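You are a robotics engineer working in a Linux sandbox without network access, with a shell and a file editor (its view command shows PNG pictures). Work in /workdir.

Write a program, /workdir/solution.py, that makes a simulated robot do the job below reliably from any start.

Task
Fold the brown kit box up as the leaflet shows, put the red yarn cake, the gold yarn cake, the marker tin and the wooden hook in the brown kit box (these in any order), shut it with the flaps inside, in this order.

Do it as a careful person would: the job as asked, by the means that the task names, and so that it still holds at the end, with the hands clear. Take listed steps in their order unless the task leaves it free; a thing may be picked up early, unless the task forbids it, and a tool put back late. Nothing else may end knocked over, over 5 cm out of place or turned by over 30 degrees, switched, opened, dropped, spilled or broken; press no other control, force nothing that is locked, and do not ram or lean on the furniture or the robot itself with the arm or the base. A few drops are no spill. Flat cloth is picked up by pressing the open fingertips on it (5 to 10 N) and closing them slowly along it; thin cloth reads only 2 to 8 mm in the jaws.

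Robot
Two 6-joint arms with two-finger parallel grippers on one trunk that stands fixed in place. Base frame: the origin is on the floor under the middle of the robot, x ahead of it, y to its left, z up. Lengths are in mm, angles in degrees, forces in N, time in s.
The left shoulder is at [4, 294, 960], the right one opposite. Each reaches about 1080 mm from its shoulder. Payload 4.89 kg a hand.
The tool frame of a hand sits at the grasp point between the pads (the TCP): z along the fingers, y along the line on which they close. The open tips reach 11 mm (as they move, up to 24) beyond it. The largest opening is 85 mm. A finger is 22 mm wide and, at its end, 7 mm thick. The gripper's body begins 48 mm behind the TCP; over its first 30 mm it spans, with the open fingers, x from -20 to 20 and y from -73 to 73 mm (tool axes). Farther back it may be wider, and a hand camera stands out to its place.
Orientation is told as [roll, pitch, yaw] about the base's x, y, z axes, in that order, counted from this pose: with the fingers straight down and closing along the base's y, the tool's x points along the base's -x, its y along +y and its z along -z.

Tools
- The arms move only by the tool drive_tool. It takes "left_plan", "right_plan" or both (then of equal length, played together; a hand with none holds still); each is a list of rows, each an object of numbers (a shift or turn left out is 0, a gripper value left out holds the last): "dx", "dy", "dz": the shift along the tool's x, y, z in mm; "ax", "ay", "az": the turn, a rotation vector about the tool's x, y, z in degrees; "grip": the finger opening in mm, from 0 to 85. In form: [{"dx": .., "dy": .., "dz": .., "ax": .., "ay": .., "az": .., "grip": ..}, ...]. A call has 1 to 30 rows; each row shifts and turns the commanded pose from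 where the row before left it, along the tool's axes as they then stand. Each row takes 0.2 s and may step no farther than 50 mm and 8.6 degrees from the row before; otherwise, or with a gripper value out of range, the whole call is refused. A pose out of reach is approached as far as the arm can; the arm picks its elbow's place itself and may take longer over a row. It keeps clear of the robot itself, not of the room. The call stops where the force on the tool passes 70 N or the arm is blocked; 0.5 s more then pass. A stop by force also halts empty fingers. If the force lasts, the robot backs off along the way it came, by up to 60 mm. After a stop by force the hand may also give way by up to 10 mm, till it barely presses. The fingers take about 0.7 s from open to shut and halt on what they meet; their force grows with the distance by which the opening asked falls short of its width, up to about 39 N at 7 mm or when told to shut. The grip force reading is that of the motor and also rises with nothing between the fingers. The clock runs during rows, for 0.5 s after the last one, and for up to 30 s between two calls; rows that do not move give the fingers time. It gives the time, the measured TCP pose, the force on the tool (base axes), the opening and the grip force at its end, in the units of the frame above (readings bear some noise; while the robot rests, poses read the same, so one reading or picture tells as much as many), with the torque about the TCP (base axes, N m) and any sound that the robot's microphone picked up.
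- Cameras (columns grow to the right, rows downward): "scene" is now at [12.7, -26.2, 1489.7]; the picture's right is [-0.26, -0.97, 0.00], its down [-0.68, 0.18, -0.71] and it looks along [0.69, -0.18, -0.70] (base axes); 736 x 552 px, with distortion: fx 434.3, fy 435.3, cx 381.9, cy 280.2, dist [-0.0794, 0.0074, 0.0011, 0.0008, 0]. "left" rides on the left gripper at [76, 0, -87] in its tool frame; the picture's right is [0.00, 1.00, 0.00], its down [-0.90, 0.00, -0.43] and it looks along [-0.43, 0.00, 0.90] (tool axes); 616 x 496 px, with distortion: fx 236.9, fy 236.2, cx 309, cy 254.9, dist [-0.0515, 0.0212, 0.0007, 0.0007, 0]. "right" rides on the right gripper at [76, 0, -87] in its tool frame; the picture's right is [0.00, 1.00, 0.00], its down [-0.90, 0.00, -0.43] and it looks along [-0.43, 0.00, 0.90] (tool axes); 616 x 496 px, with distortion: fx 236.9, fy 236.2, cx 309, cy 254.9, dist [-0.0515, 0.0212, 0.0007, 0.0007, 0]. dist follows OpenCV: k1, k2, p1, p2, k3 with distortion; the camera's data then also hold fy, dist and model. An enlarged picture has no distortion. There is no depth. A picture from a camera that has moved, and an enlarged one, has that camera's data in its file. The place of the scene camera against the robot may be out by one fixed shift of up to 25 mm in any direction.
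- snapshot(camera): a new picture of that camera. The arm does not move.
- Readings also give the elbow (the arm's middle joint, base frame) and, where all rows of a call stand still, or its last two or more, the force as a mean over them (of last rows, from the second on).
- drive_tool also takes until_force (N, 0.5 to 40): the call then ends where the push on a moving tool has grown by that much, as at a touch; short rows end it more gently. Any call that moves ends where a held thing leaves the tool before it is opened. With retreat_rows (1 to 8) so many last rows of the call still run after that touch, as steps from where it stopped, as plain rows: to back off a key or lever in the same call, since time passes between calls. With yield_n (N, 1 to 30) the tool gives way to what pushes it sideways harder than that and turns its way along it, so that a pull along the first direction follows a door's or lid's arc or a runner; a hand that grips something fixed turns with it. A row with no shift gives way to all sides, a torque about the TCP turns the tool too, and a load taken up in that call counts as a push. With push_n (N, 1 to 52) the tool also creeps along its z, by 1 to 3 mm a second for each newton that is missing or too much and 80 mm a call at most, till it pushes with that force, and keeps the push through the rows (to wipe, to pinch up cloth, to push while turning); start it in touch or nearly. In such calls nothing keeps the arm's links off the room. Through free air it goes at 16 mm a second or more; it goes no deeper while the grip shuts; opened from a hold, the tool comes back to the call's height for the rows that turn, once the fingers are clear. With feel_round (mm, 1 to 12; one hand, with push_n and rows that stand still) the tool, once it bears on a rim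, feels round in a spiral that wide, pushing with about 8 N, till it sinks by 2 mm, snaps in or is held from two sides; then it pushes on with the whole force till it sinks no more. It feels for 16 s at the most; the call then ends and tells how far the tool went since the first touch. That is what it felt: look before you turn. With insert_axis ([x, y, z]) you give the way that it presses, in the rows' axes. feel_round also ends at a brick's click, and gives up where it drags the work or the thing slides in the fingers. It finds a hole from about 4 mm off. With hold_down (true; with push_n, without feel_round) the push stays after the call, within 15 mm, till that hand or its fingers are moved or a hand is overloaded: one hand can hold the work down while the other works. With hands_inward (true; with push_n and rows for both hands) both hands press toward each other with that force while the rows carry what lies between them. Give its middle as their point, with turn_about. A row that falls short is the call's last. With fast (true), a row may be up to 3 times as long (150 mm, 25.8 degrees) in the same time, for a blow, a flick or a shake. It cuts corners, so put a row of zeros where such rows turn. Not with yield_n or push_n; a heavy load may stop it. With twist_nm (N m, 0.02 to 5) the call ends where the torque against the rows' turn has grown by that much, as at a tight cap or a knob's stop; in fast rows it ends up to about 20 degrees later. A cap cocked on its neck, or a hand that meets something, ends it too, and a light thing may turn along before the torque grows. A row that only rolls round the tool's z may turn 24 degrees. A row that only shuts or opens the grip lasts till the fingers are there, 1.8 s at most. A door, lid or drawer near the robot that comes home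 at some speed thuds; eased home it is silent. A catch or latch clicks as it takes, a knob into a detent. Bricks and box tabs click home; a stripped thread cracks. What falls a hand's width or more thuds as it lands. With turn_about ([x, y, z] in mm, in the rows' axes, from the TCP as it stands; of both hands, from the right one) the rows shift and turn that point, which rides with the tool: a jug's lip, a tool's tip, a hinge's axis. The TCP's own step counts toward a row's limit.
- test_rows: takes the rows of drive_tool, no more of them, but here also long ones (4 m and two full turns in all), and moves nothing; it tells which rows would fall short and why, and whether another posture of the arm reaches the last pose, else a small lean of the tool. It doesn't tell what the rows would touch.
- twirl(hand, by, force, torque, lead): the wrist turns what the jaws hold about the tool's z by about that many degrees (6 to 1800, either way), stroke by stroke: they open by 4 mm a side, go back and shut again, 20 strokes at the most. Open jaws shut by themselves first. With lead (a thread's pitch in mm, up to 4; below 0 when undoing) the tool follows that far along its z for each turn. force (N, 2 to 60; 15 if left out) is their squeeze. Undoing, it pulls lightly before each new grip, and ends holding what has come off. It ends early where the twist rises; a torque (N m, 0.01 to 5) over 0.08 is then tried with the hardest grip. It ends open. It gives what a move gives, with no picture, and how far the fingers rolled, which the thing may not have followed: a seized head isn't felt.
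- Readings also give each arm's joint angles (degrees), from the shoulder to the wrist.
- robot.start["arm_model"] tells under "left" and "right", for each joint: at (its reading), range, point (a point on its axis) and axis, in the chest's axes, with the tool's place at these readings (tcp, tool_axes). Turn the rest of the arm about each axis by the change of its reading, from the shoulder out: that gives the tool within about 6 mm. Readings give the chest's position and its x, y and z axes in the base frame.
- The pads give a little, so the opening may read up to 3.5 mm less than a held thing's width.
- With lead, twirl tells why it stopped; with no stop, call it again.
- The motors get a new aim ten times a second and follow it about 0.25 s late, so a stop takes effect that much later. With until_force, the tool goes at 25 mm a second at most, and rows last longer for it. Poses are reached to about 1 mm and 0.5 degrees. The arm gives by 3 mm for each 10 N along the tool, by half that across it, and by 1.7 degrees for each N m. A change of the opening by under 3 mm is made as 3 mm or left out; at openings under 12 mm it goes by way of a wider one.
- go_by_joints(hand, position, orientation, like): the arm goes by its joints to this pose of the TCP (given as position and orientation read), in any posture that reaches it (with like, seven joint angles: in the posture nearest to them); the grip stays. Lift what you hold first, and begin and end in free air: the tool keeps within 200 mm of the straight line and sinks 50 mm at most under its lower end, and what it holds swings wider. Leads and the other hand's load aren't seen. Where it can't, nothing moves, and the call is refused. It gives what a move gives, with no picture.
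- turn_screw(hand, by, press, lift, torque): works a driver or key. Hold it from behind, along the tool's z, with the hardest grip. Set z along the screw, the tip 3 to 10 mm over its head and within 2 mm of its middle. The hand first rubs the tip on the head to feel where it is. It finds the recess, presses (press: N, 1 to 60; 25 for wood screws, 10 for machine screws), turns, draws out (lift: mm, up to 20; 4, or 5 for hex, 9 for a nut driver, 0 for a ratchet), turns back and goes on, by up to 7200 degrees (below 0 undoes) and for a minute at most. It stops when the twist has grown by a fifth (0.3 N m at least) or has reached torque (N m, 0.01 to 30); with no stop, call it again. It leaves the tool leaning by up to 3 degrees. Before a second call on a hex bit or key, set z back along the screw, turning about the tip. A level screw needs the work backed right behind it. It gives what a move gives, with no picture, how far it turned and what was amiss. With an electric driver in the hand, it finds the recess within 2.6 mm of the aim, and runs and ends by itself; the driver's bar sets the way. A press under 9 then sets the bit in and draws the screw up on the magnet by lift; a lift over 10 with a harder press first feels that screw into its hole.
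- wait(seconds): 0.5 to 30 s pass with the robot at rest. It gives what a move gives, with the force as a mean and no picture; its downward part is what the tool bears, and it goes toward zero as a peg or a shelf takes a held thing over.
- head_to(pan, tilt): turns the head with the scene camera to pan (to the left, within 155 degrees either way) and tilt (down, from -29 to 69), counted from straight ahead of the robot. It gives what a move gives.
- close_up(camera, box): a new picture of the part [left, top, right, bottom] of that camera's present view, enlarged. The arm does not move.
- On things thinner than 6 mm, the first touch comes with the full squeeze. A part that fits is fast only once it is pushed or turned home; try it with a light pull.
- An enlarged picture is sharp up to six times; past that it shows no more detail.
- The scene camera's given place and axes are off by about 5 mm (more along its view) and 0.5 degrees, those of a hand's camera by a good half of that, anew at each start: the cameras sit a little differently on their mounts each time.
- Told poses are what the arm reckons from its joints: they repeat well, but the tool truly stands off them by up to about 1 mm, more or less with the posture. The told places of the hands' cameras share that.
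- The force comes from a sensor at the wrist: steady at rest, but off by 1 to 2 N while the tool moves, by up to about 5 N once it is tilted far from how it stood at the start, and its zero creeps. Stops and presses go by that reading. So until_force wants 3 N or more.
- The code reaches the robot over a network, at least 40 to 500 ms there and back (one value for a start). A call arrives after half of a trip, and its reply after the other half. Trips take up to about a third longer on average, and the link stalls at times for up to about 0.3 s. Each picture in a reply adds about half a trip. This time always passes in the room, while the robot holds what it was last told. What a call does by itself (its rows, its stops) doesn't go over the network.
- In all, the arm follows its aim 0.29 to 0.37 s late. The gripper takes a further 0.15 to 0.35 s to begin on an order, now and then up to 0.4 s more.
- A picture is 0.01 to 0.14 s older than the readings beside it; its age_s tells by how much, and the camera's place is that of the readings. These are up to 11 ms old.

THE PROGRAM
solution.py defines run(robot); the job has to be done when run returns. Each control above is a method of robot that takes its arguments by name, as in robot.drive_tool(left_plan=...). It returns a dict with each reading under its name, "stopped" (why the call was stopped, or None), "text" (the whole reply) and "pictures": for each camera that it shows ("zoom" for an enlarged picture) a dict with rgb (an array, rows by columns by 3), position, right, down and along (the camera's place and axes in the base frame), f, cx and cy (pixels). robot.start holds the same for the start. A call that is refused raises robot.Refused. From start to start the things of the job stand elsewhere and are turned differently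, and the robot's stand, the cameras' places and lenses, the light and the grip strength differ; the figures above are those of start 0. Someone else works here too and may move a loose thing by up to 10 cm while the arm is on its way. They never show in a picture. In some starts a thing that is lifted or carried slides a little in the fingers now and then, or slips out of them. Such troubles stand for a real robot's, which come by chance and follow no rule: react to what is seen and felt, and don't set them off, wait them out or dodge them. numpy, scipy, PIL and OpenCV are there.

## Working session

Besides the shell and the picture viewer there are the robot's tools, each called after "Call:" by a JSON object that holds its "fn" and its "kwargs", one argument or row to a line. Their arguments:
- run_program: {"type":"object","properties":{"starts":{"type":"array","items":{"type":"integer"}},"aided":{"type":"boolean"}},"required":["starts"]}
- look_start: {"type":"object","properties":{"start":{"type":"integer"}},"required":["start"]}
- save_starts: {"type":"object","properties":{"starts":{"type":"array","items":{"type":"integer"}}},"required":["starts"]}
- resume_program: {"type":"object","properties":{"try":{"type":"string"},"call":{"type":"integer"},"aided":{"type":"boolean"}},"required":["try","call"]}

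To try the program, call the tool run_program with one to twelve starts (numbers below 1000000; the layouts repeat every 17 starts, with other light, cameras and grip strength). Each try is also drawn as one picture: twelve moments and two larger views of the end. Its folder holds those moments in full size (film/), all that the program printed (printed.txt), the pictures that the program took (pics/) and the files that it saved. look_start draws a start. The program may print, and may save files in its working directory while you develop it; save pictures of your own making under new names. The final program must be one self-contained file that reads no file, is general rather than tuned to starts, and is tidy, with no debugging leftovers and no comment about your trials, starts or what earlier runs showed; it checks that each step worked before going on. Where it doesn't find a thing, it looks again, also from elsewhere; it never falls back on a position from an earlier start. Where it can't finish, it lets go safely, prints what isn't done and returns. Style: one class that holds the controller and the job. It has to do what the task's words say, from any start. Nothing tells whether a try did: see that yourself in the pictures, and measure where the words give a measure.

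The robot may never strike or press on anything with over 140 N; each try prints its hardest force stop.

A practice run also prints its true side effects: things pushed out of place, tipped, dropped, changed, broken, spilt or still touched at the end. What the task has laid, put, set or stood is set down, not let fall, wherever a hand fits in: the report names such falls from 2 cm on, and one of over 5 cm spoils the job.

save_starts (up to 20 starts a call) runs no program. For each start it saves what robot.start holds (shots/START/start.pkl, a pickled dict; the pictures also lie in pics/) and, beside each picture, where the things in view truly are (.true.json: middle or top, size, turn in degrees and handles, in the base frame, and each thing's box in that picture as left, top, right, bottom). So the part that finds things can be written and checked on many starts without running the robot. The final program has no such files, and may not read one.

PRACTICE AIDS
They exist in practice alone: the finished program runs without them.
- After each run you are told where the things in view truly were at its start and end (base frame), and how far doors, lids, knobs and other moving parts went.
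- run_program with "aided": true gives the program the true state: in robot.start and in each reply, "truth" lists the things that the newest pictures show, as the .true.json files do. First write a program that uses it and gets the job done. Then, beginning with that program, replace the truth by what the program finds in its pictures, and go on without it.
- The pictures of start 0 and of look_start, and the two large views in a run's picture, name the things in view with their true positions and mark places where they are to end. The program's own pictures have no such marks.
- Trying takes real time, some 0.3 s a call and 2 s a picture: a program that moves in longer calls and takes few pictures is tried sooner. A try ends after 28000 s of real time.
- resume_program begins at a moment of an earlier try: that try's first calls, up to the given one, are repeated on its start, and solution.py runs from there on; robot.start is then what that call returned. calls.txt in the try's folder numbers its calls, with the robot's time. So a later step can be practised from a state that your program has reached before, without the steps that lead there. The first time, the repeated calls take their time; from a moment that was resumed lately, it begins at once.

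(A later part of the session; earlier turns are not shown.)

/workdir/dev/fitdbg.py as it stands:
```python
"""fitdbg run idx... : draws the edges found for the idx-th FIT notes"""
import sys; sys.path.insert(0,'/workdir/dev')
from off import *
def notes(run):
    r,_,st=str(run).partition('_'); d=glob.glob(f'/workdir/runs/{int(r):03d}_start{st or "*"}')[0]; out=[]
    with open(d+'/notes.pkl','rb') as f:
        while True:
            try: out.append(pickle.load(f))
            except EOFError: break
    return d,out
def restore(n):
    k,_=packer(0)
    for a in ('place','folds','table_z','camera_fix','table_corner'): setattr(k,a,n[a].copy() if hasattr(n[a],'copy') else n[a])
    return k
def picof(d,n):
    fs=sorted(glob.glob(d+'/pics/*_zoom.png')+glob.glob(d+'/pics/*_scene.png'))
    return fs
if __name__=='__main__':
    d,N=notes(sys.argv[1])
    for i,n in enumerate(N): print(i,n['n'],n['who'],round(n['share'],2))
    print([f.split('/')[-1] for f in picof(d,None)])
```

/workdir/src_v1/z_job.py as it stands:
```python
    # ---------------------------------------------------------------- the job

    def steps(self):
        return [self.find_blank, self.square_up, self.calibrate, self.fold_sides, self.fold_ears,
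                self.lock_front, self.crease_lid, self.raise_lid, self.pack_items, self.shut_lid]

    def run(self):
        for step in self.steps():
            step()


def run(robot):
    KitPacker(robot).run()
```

```bash
cd /workdir && cat src/d_fold.py src/f_shut.py src/z_job.py
```

```text
    # ---------------------------------------------------------------- laying the blank ready

    def find_blank(self):
        self.rest(*HANDS)
        for pan, tilt in ((-8, 46), (10, 46), (-28, 46)):
            self.call('head_to', pan=pan, tilt=tilt)
            self.call('wait', seconds=0.5)
            self.overview = self.picture('scene')
            self.camera_fix['scene'] = np.zeros(6)
            self.search(self.overview, range(-180, 180, 4))
            if self.fit([self.overview], (20, 10, 5), ['scene']) > 0.6:
                self.fit([self.box_view()], (12, 6, 3), ['scene'])
                self.table_corner = self.find_table_corner(self.overview)
                return
        raise Setback('the flat box was not found')

    def square_up(self, slack=(12, 10, 4)):
        """Has the box lie at the table's corner, where both arms reach round it and the near
        side, the near wing and the end of the lid stand out over the edge."""
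        goal = vec(*(self.table_corner + (118, -243)), 0)
        for _ in range(6):
            self.locate()
            if (np.abs(goal - self.place) < slack).all() or 'back wall' in self.folds:
                return
            self.slide_blank(goal)
            slack = (5, 5, 1.5)
        raise Setback('the box could not be slid into place')

    def slide_blank(self, goal):
        """Drags the blank with a fingertip on each end. Only the one with the longer way presses
        hard, since a pressed panel is slow to turn."""
        spots = {'left': vec(0, 190, CARD), 'right': vec(0, -15 if 'front wall' in self.folds else -150, CARD)}
        self.rest(*HANDS)
        heights = [self.touch_down(hand, spots[hand], attitude(), doubt=12) for hand in HANDS]
        self.table_z += np.mean(heights) - CARD
        start, pressed = self.place, {hand: self.where(hand, fingertip()) for hand in HANDS}
        with_slip = goal - start + np.clip((goal - start) / 2, (-5, -5, -1), (5, 5, 1))
        leader = max(HANDS, key=lambda hand: np.linalg.norm(
            (turn(Z, goal[2]) - self.frame) @ spots[hand] + (goal - start) * (1, 1, 0)))
        ways = {hand: [] for hand in HANDS}
        for share in (0, 0, 0, 0.2, 0.4, 0.6, 0.8, 1, 1):
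            self.place = start + with_slip * (share, min(2 * share, 1), share)
            for hand in HANDS:
                ways[hand].append(self.pose(pressed[hand] - Z * (10 if hand == leader else 2.5), attitude()))
        self.drive(ways, step=12, swing=2)
        self.drive({hand: [self.shifted(hand, rise * Z) for rise in (13, 50)] for hand in HANDS})
        self.place = goal

    def calibrate(self):
        """Ties the cameras to the arms. Each hand's camera looks at the blank from several sides,
        so that its own mounting error drops out."""
        self.locate()
        views = [self.box_view()]
        for hand, stations in (('left', ((220, -90, 230), (20, -90, 180), (60, 0, 260), (60, 90, 230))),
                               ('right', ((-110, 0, 150), (-30, 0, 260), (-80, 90, 200), (-30, -60, 200)))):
            for v, yaw, height in stations:
                self.move(hand, *self.over(hand, self.pose((0, v, height), attitude(yaw), opening=85), 160))
                self.call('wait', seconds=0.5)
                views.append(self.picture(hand))
            self.rest(hand)
        place, fixes = self.place, dict(self.camera_fix)
        self.fit(views[1:], (30, 15, 8), HANDS)
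        if self.fit(views, (30, 15, 6, 3), list(fixes)) < 0.45:
            self.place, self.camera_fix = place, fixes
            raise Setback('the cameras do not agree on where the flat box is')
        self.table_corner = self.find_table_corner(self.overview)

    # ---------------------------------------------------------------- folding

    @staticmethod
    def hinge(name):
        """A panel's crease point, the way out from it and the panel's length."""
        _, crease, out, outline = PANELS[name]
        return vec(*crease, CARD / 2), out, max((np.array(outline) - crease) @ out[:2])

    def break_crease(self, name, yaw, force, overhanging):
        """Presses a fingertip against the edge of a flat panel and draws it up by friction, far
        enough that it stays raised. Returns whether the panel came along."""
        hand = 'left'
        crease, out, length = self.hinge(name)
        axes = attitude(yaw, 6, -out)
        edge = fingertip(x=-PAD_WIDTH / 2 * np.sign(axes[:, 0] @ out))

        def at(reach, rise):
            return self.pose(crease + reach * out + rise * Z, axes, edge)

        if overhanging:
            self.approach(hand, at(length + 7, 5))
            level = -4
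        else:
            level = self.touch_down(hand, (crease + (length + 7) * out) * (1, 1, 0), axes, edge) - 0.7
        self.move(hand, at(length + 7, level - crease[2]), at(length + 2, level - crease[2]))
        self.push(hand, -out, force, [0 * Z] * 4)
        slack = (self.where(hand, edge) - crease) @ out - length
        rises = np.linspace(0, length / 2, math.ceil(length / 5) + 1)
        self.push(hand, -out, force, [rises[1] * Z + back * out for back in np.diff(np.sqrt(length ** 2 - rises ** 2))])
        position, aimed = self.aim[hand]
        arm = self.to_box(position + aimed @ edge) - crease - slack * out
        radius, angle = math.hypot(arm @ out, arm[2]), math.degrees(math.atan2(arm[2], arm @ out))

        def on_arc(degrees, reach):
            c, s = cos_sin(degrees)
            return at(slack + reach * c, reach * s)

        self.move(hand, *[on_arc(degrees, radius) for degrees in np.linspace(angle, 65, 6)[1:]])
        pressed = self.force(hand)
        self.move(hand, on_arc(55, radius), on_arc(45, radius), on_arc(40, length + 15), on_arc(52, length + 30))
        return (pressed - self.force(hand)) @ out > 2

    def bend(self, hand, name, start, end, seconds, yaw=0, lean=0, along=0):
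        """Pushes a raised panel over from behind and holds it there, so that its crease sets.
        Returns whether the panel pushed back."""
        crease, out, length = self.hinge(name)
        axes = attitude(yaw, lean, -out)
        edge = fingertip(x=-PAD_WIDTH / 2 * np.sign(axes[:, 0] @ out))

        def at(degrees, away=0):
            c, s = cos_sin(degrees)
            if degrees <= 96:
                reach, rise = length * c + 1.5 * s + 12 * math.tan(math.radians(lean)), length * s - 12
            else:
                reach, rise = (length - 12) * c + 1.5 * s, (length - 12) * s - 1.5 * c
            return self.pose(crease + along * V + (reach + away) * out + max(rise, 1.5) * Z, axes, edge)

        angles = [*range(start, min(end, 95), 13), *np.linspace(min(end, 100), end, math.ceil(max(end - 100, 0) / 11) + 1)]
        self.approach(hand, at(start, 6))
        self.move(hand, *map(at, angles))
        pressed = self.steady_force(hand, seconds)
        self.move(hand, *[at(degrees) for degrees in angles[-2::-1] if degrees > 50], at(50))
        return np.linalg.norm(pressed - self.steady_force(hand, 0.5)) > 1.5

    def fold_up(self, name, end, seconds, stays_at, yaw=0, force=13, overhanging=False):
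        if name in self.folds:
            return
        self.locate()
        if not (self.break_crease(name, yaw, force, overhanging) and self.bend('left', name, 20, end, seconds, yaw)):
            raise Setback(f'the {name} did not come up')
        self.folds[name] = stays_at

    def fold_ear(self, hand, side, end):
        """Sweeps an ear round with a fingertip near its foot, well past square."""
        name, su, sv = f'{side} {end} ear', SIDES[side], 1 if end == 'back' else -1
        if name in self.folds:
            return
        corners = np.array([(i * x, j * y, 0) for x, y in ((11, 6.5), (7.5, 13)) for i in (-1, 1) for j in (-1, 1)])

        def at(angle, height=12):
            c, s = cos_sin(angle)
            along, behind = vec(-su * s, sv * c, 0), vec(su * c, sv * s, 0)
            tip = vec(su * 96.5, sv * 73.3, height) + 46 * along + (CARD / 2 + max(corners @ behind)) * behind
            return self.pose(tip, attitude())

        self.approach(hand, at(-22))
        self.move(hand, *map(at, np.linspace(-10, 165, 14)))
        pressed = self.steady_force(hand, 2)
        self.move(hand, *map(at, np.linspace(150, 70, 7), np.linspace(12, 36, 7)))
        if (pressed - self.steady_force(hand, 2))[:2] @ (su * -0.6, sv * 0.8) < -10:
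            raise Setback(f'the {name} did not fold')
        self.folds[name] = 90

    def pin_with_right(self, v, force):
        self.pin('right', vec(0, v, CARD), attitude(90, 35, -V), force, fingertip(x=PAD_WIDTH / 2))

    def pin_with_left(self):
        if 'left' not in self.pinning:
            self.rest(*HANDS)
            self.pin('left', vec(0, 40, CARD), attitude(0, 40, V), 35, fingertip(y=PAD_DEPTH))
            self.locate()

    def fold_sides(self):
        self.square_up()
        self.pin_with_right(-45, 35)
        for side in SIDES:
            self.fold_up(f'{side} side', 146, 4, 83, overhanging=side == 'near')

    def fold_back_ears(self):
        self.locate()
        if 'right' not in self.pinning:
            self.pin_with_right(-45, 35)
        for side in SIDES:
            self.fold_ear('left', side, 'back')

    def fold_front_ears(self):
        self.pin_with_left()
        for side in SIDES:
            self.fold_ear('right', side, 'front')
        for side in reversed(SIDES):
            self.bend('right', f'{side} side', 40, 93, 0.5, lean=10 * (side == 'far'), along=-45)

    def raise_front(self):
        """Walks two fingertips up the long front panel's edge, then pushes it upright.

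        One finger lifts the edge as far as friction lets it; the other then takes over from lower
        down, where it has the panel's underside before it."""
        hand, opening, length = 'right', 40, 107.7
        first, second = (fingertip(opening, -PAD_WIDTH / 2, y * (opening / 2 + PAD_DEPTH)) for y in (1, -1))
        axes = turn(Z, -6) @ attitude(90, 4, V)
        end = vec(-first[1], -76.5 - length, 0)

        def aimed(point):
            return self.to_box(self.aim[hand][0] + self.aim[hand][1] @ point)

        level = self.touch_down(hand, end - 7 * V, axes, first, opening) - 0.7
        self.move(hand, *[self.pose(end - gap * V + level * Z, axes, first, opening) for gap in (7, 2)])
        self.push(hand, V, 9, [0 * Z] * 4)
        self.push(hand, V, 9, [2.5 * Z + 0.12 * k * V for k in range(8)])
        pivot, axes = aimed(first), turn(V, 15) @ axes
        self.move(hand, self.pose(pivot, axes, first, opening), swing=3)
        square = self.pose(pivot, turn(Z, 6) @ axes, first, opening)
        axes = turn(Z, 12) @ axes
        self.move(hand, square, self.pose(self.to_box(square[0] + square[1] @ second), axes, second, opening), swing=2)
        for k in range(5):
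            self.push(hand, V, 5.5, [3 * Z + (0.9 + 0.5 * k) * V] * 4)
        u, v, z = self.where(hand, second)
        if not 92 < math.hypot(v + 76.5, z) < 112:
            raise Setback('the front wall did not come up')
        self.move(hand, *[self.pose((u, -78 - length * c, length * s - 11.5), axes, second, opening)
                          for c, s in map(cos_sin, (60, 75, 88))], step=10)
        self.move(hand, self.pose((0, -150, 110), axes, opening=opening))

    def at_front(self, v, z, opening=0, lean=0, point=None):
        """The right hand's pose across the front wall, off the middle to leave the left hand room."""
        return self.pose((-20, v, z), attitude(0, lean, -V), point, opening)

    def roll_front(self):
        """Stands the front wall up and rolls the inner wall over the ears with one finger, until
        the other can drop behind the front wall."""
        def under(degrees, lean):
            c, s = cos_sin(degrees)
            return self.at_front(-78 - 107.7 * c, 107.7 * s, 0, lean, vec(0, 2 * PAD_DEPTH, 6))

        def rolled(degrees, opening=0):
            c, s = cos_sin(degrees)
            return self.at_front(-83 - opening / 2 + 44 * s - 1.5 * c, 52.5 + 44 * c + 1.5 * s, opening)

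        self.approach('right', under(18, 30))
        self.move('right', *map(under, range(30, 91, 10), (30, 30, 28, 22, 15, 7, 0)), step=12)
        self.move('right', *map(rolled, (10, 20, 35, 50, 65, 80)), step=4)
        for opening in (14, 27, 40):
            self.move('right', *[rolled(80, opening)] * 3)
        self.move('right', rolled(90, 40), step=3)

    def catch_roll(self):
        """Stands up a rolled front wall that has sprung open, and gets it between the fingers."""
        poses = [self.at_front(v, z, 40, lean, fingertip(40, y=-20))
                 for v, z, lean in ((-130, 30, 45), (-100, 36, 42), (-79, 42, 35), (-79, 42, 0))]
        self.approach('right', poses[0])
        self.move('right', *poses[1:], step=6, swing=4)

    def pinch_walls(self):
        """Draws the inner wall down and against the ears, first at half height, then at its foot."""
        self.follow('right', self.at_front(-59, 22, 40), step=3)
        for stage in ((-62.5, 22, 32), (-66.5, 22, 24), (-69.5, 22, 18), (-72, 22, 13), (-66, 22, 28),
                      (-66, 9, 28), (-69, 9, 18), (-70, 9, 12), (-72, 9, 0), (-71.5, 9, 14)):
            self.move('right', *[self.at_front(*stage)] * 3)

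    def press_tabs(self):
        """Presses the rolled wall down while its foot is pinched, until the tabs click home."""
        edge = fingertip(y=PAD_DEPTH)
        self.pin('left', vec(78, -71, WALL + 2), attitude(0, 45, V), 25, edge)
        for force in (35, 45, 50):
            self.grip('right', 0)
            self.push('left', -Z, force, [0 * Z] * 5, hold_down=True)
            self.grip('right', 14)
            if 'click' in self.sounds and self.where('left', edge)[2] < WALL + 2:
                self.grip('right', 30)
                return
        raise Setback('the tabs did not go into their slots')

    def lock_front(self):
        self.square_up()
        if self.folds.get('inner wall') == FRONT_LOCKED['inner wall']:
            return
        self.pin_with_left()
        self.guesses, self.sounds = [FRONT_RAISED, FRONT_SPRUNG, FRONT_LOCKED], ''
        if 'front wall' not in self.folds:
            self.raise_front()
        if 'inner wall' in self.folds:
            self.catch_roll()
        else:
            self.roll_front()
        self.pinch_walls()
        self.press_tabs()
        self.rest(*HANDS)
        self.locate()
        if self.folds.get('inner wall') != FRONT_LOCKED['inner wall']:
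            raise Setback('the front wall did not stay up')

    def crease_lid(self):
        """The wings are set square, so that they will pass the side walls. The flap is left
        springy: it holds the lid shut by pressing on the front wall from inside."""
        self.square_up()
        self.pin_with_right(160, 35)
        self.fold_up('flap', 112, 2, 62, yaw=-90, force=17, overhanging=True)
        for side in SIDES:
            self.fold_up(f'{side} wing', 175, 3, 96, overhanging=side == 'near')

    @staticmethod
    def on_lid(back, lid, reach, off=CARD / 2):
        """A point outside the lid, so far from its crease, for given folds of back wall and lid."""
        wall, top = (vec(0, *cos_sin(degrees)) for degrees in (back, back + lid))
        return vec(0, 76.5, CARD / 2) + 51 * wall + reach * top + off * np.cross(top, U)

    def raise_lid(self):
        """Takes the lid from under its overhanging end and stands the back wall up."""
        edge = fingertip(x=-PAD_WIDTH / 2)

        def at(back, lid, reach, lean):
            return self.pose(self.on_lid(back, lid, reach), attitude(-90, lean), edge)

        self.rest(*HANDS)
        self.square_up()
        if 'back wall' in self.folds:
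            return
        self.pin('right', vec(0, -20, CARD), attitude(90, 30, -V), 20, fingertip(x=PAD_WIDTH / 2))
        self.locate()
        self.guesses = [LID_RAISED]
        self.approach('left', self.pose((0, 315, -12), attitude(-90, 60), edge))
        self.move('left', self.pose((0, 256, -12), attitude(-90, 60), edge), step=15)
        way_up = ((0, 0, 128, 60), (5, 3, 128, 60), (12, 8, 126, 60), (20, 12, 124, 57), (30, 15, 120, 52),
                  (45, 15, 115, 45), (60, 15, 112, 38), (75, 15, 110, 30), (90, 18, 110, 25))
        self.move('left', *[at(*stage) for stage in way_up], step=14)
        self.call('wait', seconds=3)
        way_back = (80, 12, 110, 25), (65, 8, 110, 30), (50, 5, 110, 35), (35, 0, 110, 40)
        self.move('left', *[at(*stage) for stage in way_back], self.pose((0, 320, 80), attitude(-90, 40), edge), step=15)
        self.rest(*HANDS)
        self.locate()
        if 'back wall' not in self.folds:
            raise Setback('the back wall did not stay up')
    # ---------------------------------------------------------------- shutting

    def behind_lid(self, back, lid, reach, lean, opening, gap=0):
        """The left hand's pose with its front finger on the outside of the lid."""
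        axes = attitude(0, lean)
        spot = self.on_lid(back, lid, reach, CARD / 2 + gap)
        normal = self.on_lid(back, lid, reach, 1) - self.on_lid(back, lid, reach, 0)
        tip = fingertip(opening, y=-opening / 2)
        corners = [tip, tip - (0, PAD_DEPTH, 0), tip - (0, 2 * PAD_DEPTH, PAD_DEPTH)]
        return self.pose(spot, axes, min(corners, key=lambda corner: axes @ corner @ normal), opening)

    def astride(self, ajar):
        """The left hand's pose with one finger behind the back wall and the other on the lid."""
        opening, heel, reach = 76, vec(0, 79, 40), 70
        for _ in range(8):
            chord = self.on_lid(90, 90 - ajar, reach) - heel
            reach += opening - np.linalg.norm(chord)
        lean = math.degrees(math.atan2(chord[2], -chord[1]))
        return self.pose(heel, attitude(0, lean), fingertip(opening, y=opening / 2), opening)

    def shut_lid(self):
        """The left hand brings the lid down and backs the box while the right tucks the flap in."""
        self.locate()
        if self.folds['lid'] == LID_SHUT['lid']:
            return
        self.pin('right', vec(0, -78, WALL - 1), attitude(90, 36, -V), 15, fingertip(x=2))
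        self.locate()
        self.guesses = LID_AJAR + [LID_SHUT]
        ready = self.behind_lid(30, 0, 110, 70, 0, gap=15)
        self.approach('left', (ready[0] + self.frame @ (100 * V), *ready[1:]))
        self.move('left', ready, *[self.behind_lid(*stage) for stage in (
            (45, 4, 105, 68, 0), (60, 8, 100, 60, 0), (75, 12, 90, 55, 0), (90, 18, 85, 50, 0),
            (90, 30, 80, 45, 20), (90, 42, 75, 40, 45), (90, 54, 72, 38, 76))], step=15)
        self.follow('left', self.astride(28), step=6)
        edge, upright = fingertip(x=-PAD_WIDTH / 2), attitude(90, 5, -V)
        self.follow('right', self.shifted('right', vec(0, -8, 6)), self.shifted('right', vec(0, -38, 16)))
        self.settle('right', self.pose((0, -108, 84), upright, edge))
        self.follow('right', *[self.pose((0, v, z), upright, edge) for v, z in ((-84, 81), (-76, 73), (-68, 66), (-61, 61))], step=6)
        self.follow('left', *map(self.astride, (22, 17, 12)), step=5, swing=2)
        self.follow('right', self.pose((0, -72, 63), upright, edge), self.pose((0, -130, 110), upright, edge))
        self.follow('left', *map(self.astride, (6, -0.5)), step=5, swing=2)
        self.call('wait', seconds=3)
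        self.follow('left', self.shifted('left', vec(0, 4, 4)), self.shifted('left', vec(0, 20, 35)))
        self.rest(*HANDS)
        self.call('wait', seconds=3)
        self.locate()
        if self.folds['lid'] != LID_SHUT['lid']:
            raise Setback('the lid did not stay shut')

    # ---------------------------------------------------------------- the job

    def steps(self):
        return {
            'find the flat box': self.find_blank,
            'slide it into reach': partial(self.square_up, slack=0),
            'measure it': self.calibrate,
            'fold the sides up': self.fold_sides,
            'fold the back ears in': self.fold_back_ears,
            'fold the front ears in': self.fold_front_ears,
            'roll and lock the front wall': self.lock_front,
            'crease the flap and the wings': self.crease_lid,
            'raise the back wall and the lid': self.raise_lid,
            **{f'put the {name} in': partial(self.pack, name) for name in ITEMS},
            'shut the lid with the flaps inside': self.shut_lid,
        }

    def back_off(self):
        """Sets down what is carried, lets go of the box and takes both hands clear."""
        self.pinning.clear()
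        self.aim = {hand: self.measured(hand) for hand in HANDS}
        if self.holding:
            self.set_aside()
        for hand in HANDS:
            if self.width(hand) > self.opening[hand] + 2:
                self.grip(hand, min(self.width(hand) + 15, 85))
            self.follow(hand, self.shifted(hand, 30 * Z))
            self.rest(hand)

    def attempt(self, step):
        """Tries a step until it has worked. Returns what stood in the way if it never did."""
        for _ in range(TRIES):
            try:
                step()
                return None
            except (Setback, self.robot.Refused) as setback:
                reason = str(setback)
            with suppress(Setback, self.robot.Refused):
                self.back_off()
        return reason

    def run(self):
        steps = self.steps()
        for done, step in enumerate(steps.values()):
            reason = self.attempt(step)
            if reason:
                print(f'Stopped, as {reason}. Not done: {"; ".join(list(steps)[done:])}.')
                return
        print('The box is folded, packed and shut.')


def run(robot):
    KitPacker(robot).run()
```

```bash
cd /workdir && ls runs 2>/dev/null | tail; ls; cat mk | head -70; cat dev/harness.py; cat sm; cat lg
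```

```text
046_start0
046_start2
046_start3
046_start4
047_start0
048_start0
049_start5
049_start6
049_start7
049_start8
__pycache__
dev
geo.py
lg
mk
pics
pr
runs
sheet
shots
show_truth.py
sm
solution.py
src
src_v1
start0
#!/usr/bin/env python3
"""mk [final] | mk [run-number first-step] [--last step] [--extra file]"""
import sys,glob,base64,pickle,py_compile
a=sys.argv[1:]; opt={}
while len(a)>1 and a[-2].startswith('--'): opt[a[-2][2:]]=a[-1]; a=a[:-2]
s=''.join(open(p).read() for p in sorted(glob.glob('/workdir/src/*.py')))
if a!=['final']:
    st=first=None
    if a:
        r,_,st=a[0].partition('_'); d=glob.glob(f'/workdir/runs/{int(r):03d}_start{st or "*"}')[0]; first=a[1]; raw=open(f'{d}/state_{first}.pkl','rb').read()
        st=base64.b64encode(raw).decode(); print(d.split('/')[-1],'call',pickle.loads(raw)['n'])
    s+=open('/workdir/dev/harness.py').read()+f'STATE={st!r}\nFIRST={first!r}\nLAST={opt.get("last")!r}\n'
    if 'extra' in opt: s+=open('/workdir/dev/'+opt['extra']).read()
open('/workdir/solution.py','w').write(s); py_compile.compile('/workdir/solution.py',doraise=True)


# ======== development harness
import pickle, base64, traceback, sys as _sys
np.set_printoptions(precision=1, suppress=True, linewidth=250)
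_log=open('log.txt','w',buffering=1)
def log(*a): _log.write(' '.join(map(str,a))+'\n')
SH={'left side':'LS','right side':'RS','left front ear':'LF','right front ear':'RF','left back ear':'LB','right back ear':'RB','front wall':'FW','wall top':'WT','inner wall':'IW','back wall':'BW','lid':'LID','lid flap':'FL','left lid wing':'LW','right lid wing':'RW'}
KEEP=('aim','opening','pinning','place','folds','table_z','table_corner','camera_fix','sounds','guesses','table_tint')
class Dev(KitPacker):
    n=0
    def __init__(s,robot):
        s.T={}; s.ALL={}; s.shown={}; super().__init__(robot)
    def caller(s):
        f=_sys._getframe(2); o=[]
        while f:
            if f.f_code.co_name not in ('call','drive','move','run','stage','<module>','pause','follow','wrap') and f.f_code.co_filename==Dev.caller.__code__.co_filename: o.append(f.f_code.co_name)
            f=f.f_back
        return '<'.join(o[:2])
    def call(s,control,**k):
        s.n+=1; r=super().call(control,**k); ch=''
        for t in r.get('truth') or []:
            if t['name'] in ('yarn cake','marker tin','wooden hook'):
                c=np.array(t['centre'],float); same=[(np.linalg.norm(c-o['centre']),i) for i,o in s.ALL.items() if o['name']==t['name']]
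                if len(same)<(2 if 'yarn' in t['name'] else 1) and min(same,default=(99,))[0]>20: s.ALL[len(s.ALL)]=t; continue
                d,i=min(same); s.ALL[i]=t
                if d>2.5: ch+=f" {t['name'][-4:].strip()}{s.to_box(c).round()}y{t['yaw']:.0f}"
        for t in r.get('truth') or []:
            s.T[t['name']]=t; key=SH.get(t['name'][14:])
            if key and abs(s.shown.get(key,0)-t['now'])>=1.5: s.shown[key]=t['now']; ch+=f" {key}={t['now']:.0f}"
        o=f"{s.n} {s.caller()}"
        if control=='drive_tool':
            for h in HANDS:
                if h+'_plan' in k:
                    g=s.reading[h+'_grip_width']
                    o+=f" {h[0].upper()}{s.where(h,fingertip(g))} F{s.force(h)}"+(f" g{g:.0f}" if g>1 else '')
        else: o+=' '+control+(' L%s R%s'%(s.force('left'),s.force('right')) if control=='wait' else '')
        if r.get('stopped'): o+=' STOP '+('touch' if 'as much as' in r['stopped'] else r['stopped'][:70])
        if r.get('heard'): o+=f" HEARD {r['heard']}"
        log(o+ch); return r
    def fit(s,views,reaches,cameras=()):
        p=s.place.copy(); q=super().fit(views,reaches,cameras); b=s.T.get('brown kit box')
        log(f"  FIT {q:.2f} place{s.place} moved{s.place-p}",f"err{s.place-vec(*b['centre'][:2],b['yaw'])}" if b else '',*[f'{c}{s.camera_fix[c]}' for c in cameras])
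        s.note('fit',dict(share=q,shots=[(v['camera'],v['shot']) for v in views[:1]],before=p)); return q
    def as_view(s,camera,shot): return dict(KitPacker.as_view(camera,shot),shot=dict(shot))
    def spot(s,view,name,low,high,near):
        r=super().spot(view,name,low,high,near); c=[t for t in s.ALL.values() if t['name'][-4:]==name[-4:]]
        o=f'  SPOT {view["camera"]} {name} '
        if r:
            o+=f'{r[0][:2]} box{s.to_box(r[0])[:2]} h{r[1]:.0f}'
            if c: t=min(c,key=lambda t:np.linalg.norm(r[0]-t['centre'])); o+=f" err{(r[0]-t['centre'])[:2]}"+(f" yaw{t['yaw']}" if 'hook' in name else '')
        log(o); s.note('spot',dict(share=float(bool(r)),shots=[(view['camera'],view['shot'])],args=(name,low,high,near))); return r
    def note(s,kind,extra):
        with open('notes.pkl','ab') as f: pickle.dump(dict(kind=kind,n=s.n,who=s.caller(),T=s.T,shown=s.shown,**{k:getattr(s,k,None) for k in KEEP},**extra),f)
    def attempt(s,step):
        name=step.__name__ if hasattr(step,'__name__') else step.args[0].split()[0] if step.args else 'square_up'
        if s.skipping and name!=FIRST or s.over_: return None
        s.skipping=False; s.mark(name)
        def wrap():
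            try: step()
            except (Setback,s.robot.Refused) as e: log('SETBACK',e); print(name,'setback:',str(e)[:80]); raise
        r=super().attempt(wrap)
        if name==LAST: s.over_=True
        return r
    def mark(s,name):
        st={k:getattr(s,k) for k in KEEP if hasattr(s,k)}; st['n']=s.n; st['shown']=s.shown
        pickle.dump(st,open(f'state_{name}.pkl','wb')); log(f"== {name} call {s.n} t={s.reading['t']:.0f}",' '.join(f'{k}={v:.0f}' for k,v in s.shown.items()))
    def locate(s):
        g=bool(s.guesses); super().locate()
        if g: log('  FOLDS',{k:v for k,v in s.folds.items() if k in('front wall','inner wall','back wall','lid')})
def run(robot):
    d=Dev(robot); d.skipping=bool(FIRST); d.over_=False
    if STATE:
        for k,v in pickle.loads(base64.b64decode(STATE)).items(): setattr(d,k,v)
        d.overview=d.picture('scene')
    try:
        d.run(); d.mark('end')
    except Exception:
        log('FAILED',traceback.format_exc()[-900:]); print(traceback.format_exc()[-300:])
def _snap(s,at=(0,0,40),r=130):
    s.close_up(s.to_base([vec(*at)+r*vec(i,j,0)*.8 for i in(-1,1) for j in(-1,1)]),0); log('  SNAP',s.n+1)
Dev.snap=_snap
#!/bin/bash
# sm RUN : setbacks, odd stops, end state of each start
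cd /workdir; for d in runs/$(printf %03d $1)_*; do s=${d##*start}; echo "--- $s"; ./pr $1_$s | awk '/^== /{st=$2; last=$0} /SETBACK|FAILED|Error/{print st": "$0} /STOP [^t]/ && !/left the tool/{print st": "$0} END{print last}' | cut -c1-170; done
#!/bin/bash
cd /workdir; ./pr $2 | grep -vE "settle<|approach<|rest<|picture<|  *\^|~~|push<raise|wait$|File \"|^ *$" | cut -c1-150 | sed -n "/== ${1:-}/,\$p"
```

```bash
cd /workdir && for s in 5 6 7 8; do echo "-- $s"; ./pr 49_$s | grep "steady_force<fold_ear" | cut -c1-120; done; ./pr 49_5 | sed -n '/== wooden/,$p' | cut -c1-170 | head -70
```

```text
-- 5
124 steady_force<fold_ear wait L[0.1 0.4 0.6] R[-2.1 -2.3 33.9]
126 steady_force<fold_ear wait L[0. -0.1 0.3] R[-1.4 -0.3 33.9]
131 steady_force<fold_ear wait L[-1.1 0.5 0.3] R[-1.5 0.3 33.7]
133 steady_force<fold_ear wait L[0. -0.2 0.2] R[-1.7 0.2 34.1]
146 steady_force<fold_ear wait L[0.3 -2. 33.5] R[0.8 0. -0.3]
148 steady_force<fold_ear wait L[0.3 -1.9 33.5] R[-0.1 0.6 -0.7]
153 steady_force<fold_ear wait L[0. -1.8 33.] R[-0.8 -0.4 0.1]
155 steady_force<fold_ear wait L[0. -1.4 33.4] R[-0.7 0.7 -0.1]
-- 6
110 steady_force<fold_ear wait L[0.5 -0.5 -0.1] R[-2.1 -0.5 34.2]
112 steady_force<fold_ear wait L[-0.7 -0.4 -0.2] R[-2.3 -0.6 34.4]
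117 steady_force<fold_ear wait L[-1.4 -0.1 -0.2] R[-3.3 -2.6 34.9]
119 steady_force<fold_ear wait L[-1. -0.4 -0.3] R[-3.3 -2.4 34.6]
132 steady_force<fold_ear wait L[-0.7 -1.9 33.7] R[0.1 0.1 0.3]
134 steady_force<fold_ear wait L[-0.8 -1.7 33.8] R[-0.1 0.4 -0.1]
139 steady_force<fold_ear wait L[-0.6 -1.7 33.9] R[-0.7 0.2 -0.1]
141 steady_force<fold_ear wait L[-0.8 -1.6 33.9] R[-0.5 0.4 0.]
-- 7
143 steady_force<fold_ear wait L[0.1 -0.3 -0.3] R[-1. -2.4 33.6]
145 steady_force<fold_ear wait L[-1.1 -0. 0.] R[-1.1 -2.1 34.1]
150 steady_force<fold_ear wait L[-1.5 -0.8 0.] R[-0.9 -1.9 33.7]
152 steady_force<fold_ear wait L[-0.6 -1. -0.2] R[-1. -2.2 33.8]
165 steady_force<fold_ear wait L[0.2 -1.4 34.5] R[1. 0.2 0.5]
167 steady_force<fold_ear wait L[0.3 -1.1 34.6] R[0.5 0.5 -0.5]
172 steady_force<fold_ear wait L[0.2 -1.1 34.6] R[-0.1 -0.4 0.7]
174 steady_force<fold_ear wait L[0.2 -1.2 34.8] R[-0.1 1.2 0.6]
-- 8
110 steady_force<fold_ear wait L[0.1 0.4 0.8] R[-0.4 1.1 34.8]
112 steady_force<fold_ear wait L[-0.6 -0.3 0.6] R[0.4 0.6 34.8]
117 steady_force<fold_ear wait L[-1.6 -0.3 0.2] R[0.5 1.5 34.7]
119 steady_force<fold_ear wait L[-1.2 0.5 0.2] R[-0.1 1. 34.8]
132 steady_force<fold_ear wait L[-1.7 -0. 33.8] R[1.6 -0.7 -1.5]
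134 steady_force<fold_ear wait L[-1.5 0.2 33.4] R[1.1 0. -0.7]
139 steady_force<fold_ear wait L[-1.7 -0.5 34.] R[1. 0.4 -0.3]
141 steady_force<fold_ear wait L[-1.8 -0. 33.7] R[0.9 0.4 -0.6]
== wooden call 296 t=625 LS=88 LF=90 LB=92 RS=88 RF=90 RB=90 IW=87 WT=92 FW=89 FL=62 LW=98 RW=98 LID=5 BW=42
297 picture<close_up close_up
 SPOT scene wooden hook [732.8 -336.7] box[61.1 -496.] h-19 err[-21.2 5.3] yaw-19.0
298 pick<pack R[62.5 -497.2 130.1] F[-0.4 0. -1.2] g85
299 look_down<pick wait L[0.6 0.3 0.4] R[-0.2 0.1 -0.5]
300 picture<look_down snapshot
 SPOT right wooden hook [731.5 -336.] box[59.7 -495.2] h-18 err[-22.5 6.] yaw-19.0
301 settle<pick R[72.9 -501.7 49.8] F[-0.3 0.5 -0.3] g38
302 settle<pick R[72.5 -498.9 47.7] F[-0.5 0.7 -0.7] g38
303 look_down<pick wait L[0.5 0.2 0.1] R[0.2 0.5 -0.8]
304 picture<look_down snapshot
 SPOT right wooden hook [731.7 -336.2] box[59.9 -495.5] h-19 err[-22.3 5.8] yaw-19.0
305 pick<pack R[73. -499.4 4.2] F[-0.1 0.1 -0.5] g38
306 grip<pick R[73. -499.4 2.4] F[0.1 0.7 -0.3] g16
307 carry<put R[72.6 -499.2 45.7] F[0. 0.8 -1.6] g16 hook[81. -501. 52.]y-18
308 carry<put R[-12.2 -225.2 46.3] F[0.1 -0. -1.5] g16 hook[-3. -228. 53.]y-18
309 carry<put R[-13.4 -189.2 46.1] F[0.2 -0.1 -0.7] g16 hook[-4. -189. 53.]y0
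310 picture<close_up close_up
 FIT 0.81 place[669. 158.9 0.3] moved[-0. -0.1 0.] err[-1. -0.1 0.3]
311 carry<put R[-13.5 -148.7 46.9] F[0.2 0.3 -0.9] g16 hook[-4. -149. 53.]y0
312 carry<put R[-13.8 -124.4 71.3] F[0.1 -0. -1.2] g16 hook[-5. -125. 78.]y0
313 carry<put R[-13.9 -12.6 72.] F[-0.4 -0.1 -0.8] g10 STOP stopped in row 5 (right hand): the held thing left the tool; the comma hook[0. -92. 8.]y1
314 carry<put wait L[0.4 0.1 0.6] R[-0.2 0.2 -0.4]
SETBACK the wooden hook slipped out of the fingers
315 back_off<attempt L[-266.7 323.2 266.7] F[-0. -0.1 0.]
316 rest<back_off L[-267.5 322.8 236.1] F[0.2 0.6 0.]
317 back_off<attempt R[-14.2 -12.8 102.] F[0. 0.2 -1.2] g10
318 rest<back_off R[-344.6 -715.3 236.8] F[0.3 0.4 -0.4]
319 picture<close_up close_up
 SPOT scene wooden hook [657.1 71.1] box[-12.4 -87.7] h-1 err[-12.9 4.1] yaw1.0
320 pick<pack R[-13.2 -87.5 129.8] F[0.2 -0. -0.3] g85
321 look_down<pick wait L[0.1 0.2 0.8] R[-0.2 -0.2 -0.1]
322 picture<look_down snapshot
 SPOT right wooden hook 
SETBACK the wooden hook was lost from sight
323 back_off<attempt L[-267.2 322.9 265.6] F[0.2 0.2 0.1]
324 rest<back_off L[-267.5 321.8 236.7] F[-0.2 0.4 0.5]
325 back_off<attempt R[-13.4 -88.2 159.8] F[0.3 0.7 -1.3] g85
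326 rest<back_off R[-342.3 -717.7 233.] F[-0.2 0.7 -0.2]
327 picture<close_up close_up
 SPOT scene wooden hook 
328 picture<close_up close_up
 SPOT scene wooden hook 
329 look_into_box<find_item R[3.5 -11.9 123.2] F[0.3 0.7 -0.6] g85
330 look_down<look_into_box wait L[0.5 0.4 0.5] R[0.1 0.4 -0.3]
331 picture<look_down snapshot
 SPOT right wooden hook 
332 find_item<pack R[-15.3 -241.5 228.1] F[0.7 1. -1.] g85
333 look_down<find_item wait L[-0.3 0.3 0.3] R[0.4 1.4 -1.2]
334 picture<look_down snapshot
 SPOT right wooden hook 
335 find_item<pack R[-18.4 -510.8 228.7] F[0.1 1. -0.6] g85
336 look_down<find_item wait L[0.1 0.5 0.4] R[0.1 0.9 -0.8]
337 picture<look_down snapshot
 SPOT right wooden hook 
338 find_item<pack R[181.9 -512.2 228.5] F[0.3 1.2 -0.7] g85
339 look_down<find_item wait L[0.1 -0.1 -0.2] R[-0.2 0.8 -1.1]
340 picture<look_down snapshot
 SPOT right wooden hook 
341 find_item<pack R[185.3 -244.1 228.6] F[0.7 0.2 -0.6] g85
342 look_down<find_item wait L[-0.1 -0.2 0.2] R[0.4 0.4 -0.8]
343 picture<look_down snapshot
 SPOT right wooden hook 
344 find_item<pack R[178.5 -176.8 227.6] F[0.1 0.1 -0.7] g85
345 look_down<find_item wait L[0.2 0.2 0.1] R[0.3 0.1 -0.7]
346 picture<look_down snapshot
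 SPOT right wooden hook 
SETBACK the wooden hook was not found
347 back_off<attempt L[-267.6 321.7 266.6] F[0.1 0.7 -0.5]
348 rest<back_off L[-267.3 322.6 235.6] F[0.1 0.2 0.5]
```

```bash
cd /workdir && cat dev/spotdbg.py dev/off.py /tmp/r5.py dev/ed.py; python3 dev/spotdbg.py 49_5 319 322 327 331
```

```text
"""spotdbg run call... : plan views and colour maps of the SPOT notes at these call numbers"""
import sys; sys.path.insert(0,'/workdir/dev')
from fitdbg import *
PAL={'table':(60,60,90),'card':(200,160,90),'shaded card':(140,100,40),'floor':(90,90,90),'wooden hook':(255,0,255),'marker tin':(0,200,200),'red yarn cake':(255,0,0),'gold yarn cake':(255,255,0)}
def paint(m):
    o=np.zeros(m.shape+(3,),np.uint8)
    for n,c in PAL.items(): o[m==n]=c
    return o
if __name__=='__main__':
    d,N=notes(sys.argv[1]); ims=[]
    for n in N:
        if n['kind']=='spot' and str(n['n']) in sys.argv[2:]:
            k=restore(n); k.table_tint=n['table_tint']; cam,shot=n['shots'][0]; v=k.as_view(cam,shot); name,low,high,near=n['args']
            print(n['n'],k.spot(v,name,low,high,near))
            low,high=(near-130,near+130) if cam!='scene' else (k.place[:2]-(130,230),k.place[:2]+(130,30)); h=ITEMS[name].height/2
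            m,_=k.colour_map(v,low,high,h); v['rgb']=shot['rgb'].astype(np.float32); rgb,_=k.plan_view(v,'rgb',low,high,0.65,h)
            ims.append(np.vstack([np.nan_to_num(rgb[:400,:400]).astype(np.uint8),cv2.resize(paint(m),(400,400),interpolation=0)]))
    cv2.imwrite('/workdir/pics/sheet.png',np.hstack(ims)[...,::-1])
import pickle,json,glob,sys,time,numpy as np,cv2,types
np.set_printoptions(precision=1,suppress=True,linewidth=200)
ns={}
parts=sorted(glob.glob('/workdir/src/*.py'))
exec(compile(''.join(open(p).read() for p in parts),'src','exec'),ns)
globals().update({k:v for k,v in ns.items() if not k.startswith('__')})
if not hasattr(KitPacker,'measured'): KitPacker.measured=lambda s,h:None
def packer(n=0):
    s=pickle.load(open(f'/workdir/shots/{n}/start.pkl','rb'))
    return KitPacker(types.SimpleNamespace(start=s)),s
def things(n):
    T=[]
    for f in glob.glob(f'/workdir/shots/{n}/pics/*.true.json'): T+=json.load(open(f))['things']
    return T
def load(path):
    j=json.load(open(path[:-4]+'.json')); j={k:(np.array(v) if isinstance(v,list) else v) for k,v in j.items()}
    j['rgb']=cv2.imread(path)[...,::-1].copy(); return j
def overlay(k,view,rgb,s=1):
    im=cv2.resize(rgb,None,fx=s,fy=s,interpolation=cv2.INTER_CUBIC)
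    p,n,d=k.outline(view)
    for x,y in k.pixels(view,k.rays(view,k.to_base(p))): cv2.circle(im,(int((x+.5)*s*16-8),int((y+.5)*s*16-8)),12,(255,0,0),-1,cv2.LINE_AA,4)
    return im
import sys; sys.path.insert(0,'/workdir/dev')
from fitdbg import *
for run in sys.argv[1:]:
  d,N=notes(run); o=''
  for n in N:
    if n['kind']=='spot':
        k=restore(n); cam,shot=n['shots'][0]; v=k.as_view(cam,shot); name,low,high,near=n['args']
        r=k.spot(v,name,low,high,near)
        inbox=abs(high[0]-low[0]-190)<1
        if inbox or bool(r)!=bool(n['share']):
            o+=f" {name[:4]}:"+(f"{k.to_box(r[0])[:2].round()}h{r[1]:.0f}"+(f"{k.shank(v,*r)[0]:+.0f}" if 'hook' in name else '') if r else 'NONE')
  print(run,o)
def edit(path,*pairs):
    path='/workdir/'+path; s=open(path).read()
    for a,b in pairs:
        if isinstance(a,tuple):
            assert s.count(a[0])==1,(path,a[0],s.count(a[0]))
            i=s.index(a[0]); j=s.index(a[1],i) if a[1] else len(s); s=s[:i]+b+s[j:]
        else:
            assert s.count(a)==1,(path,a,s.count(a)); s=s.replace(a,b)
    open(path,'w').write(s)
319 (array([657.1,  71.1, 748.1]), -1.4980137994655003)
322 None
327 None
331 None
```

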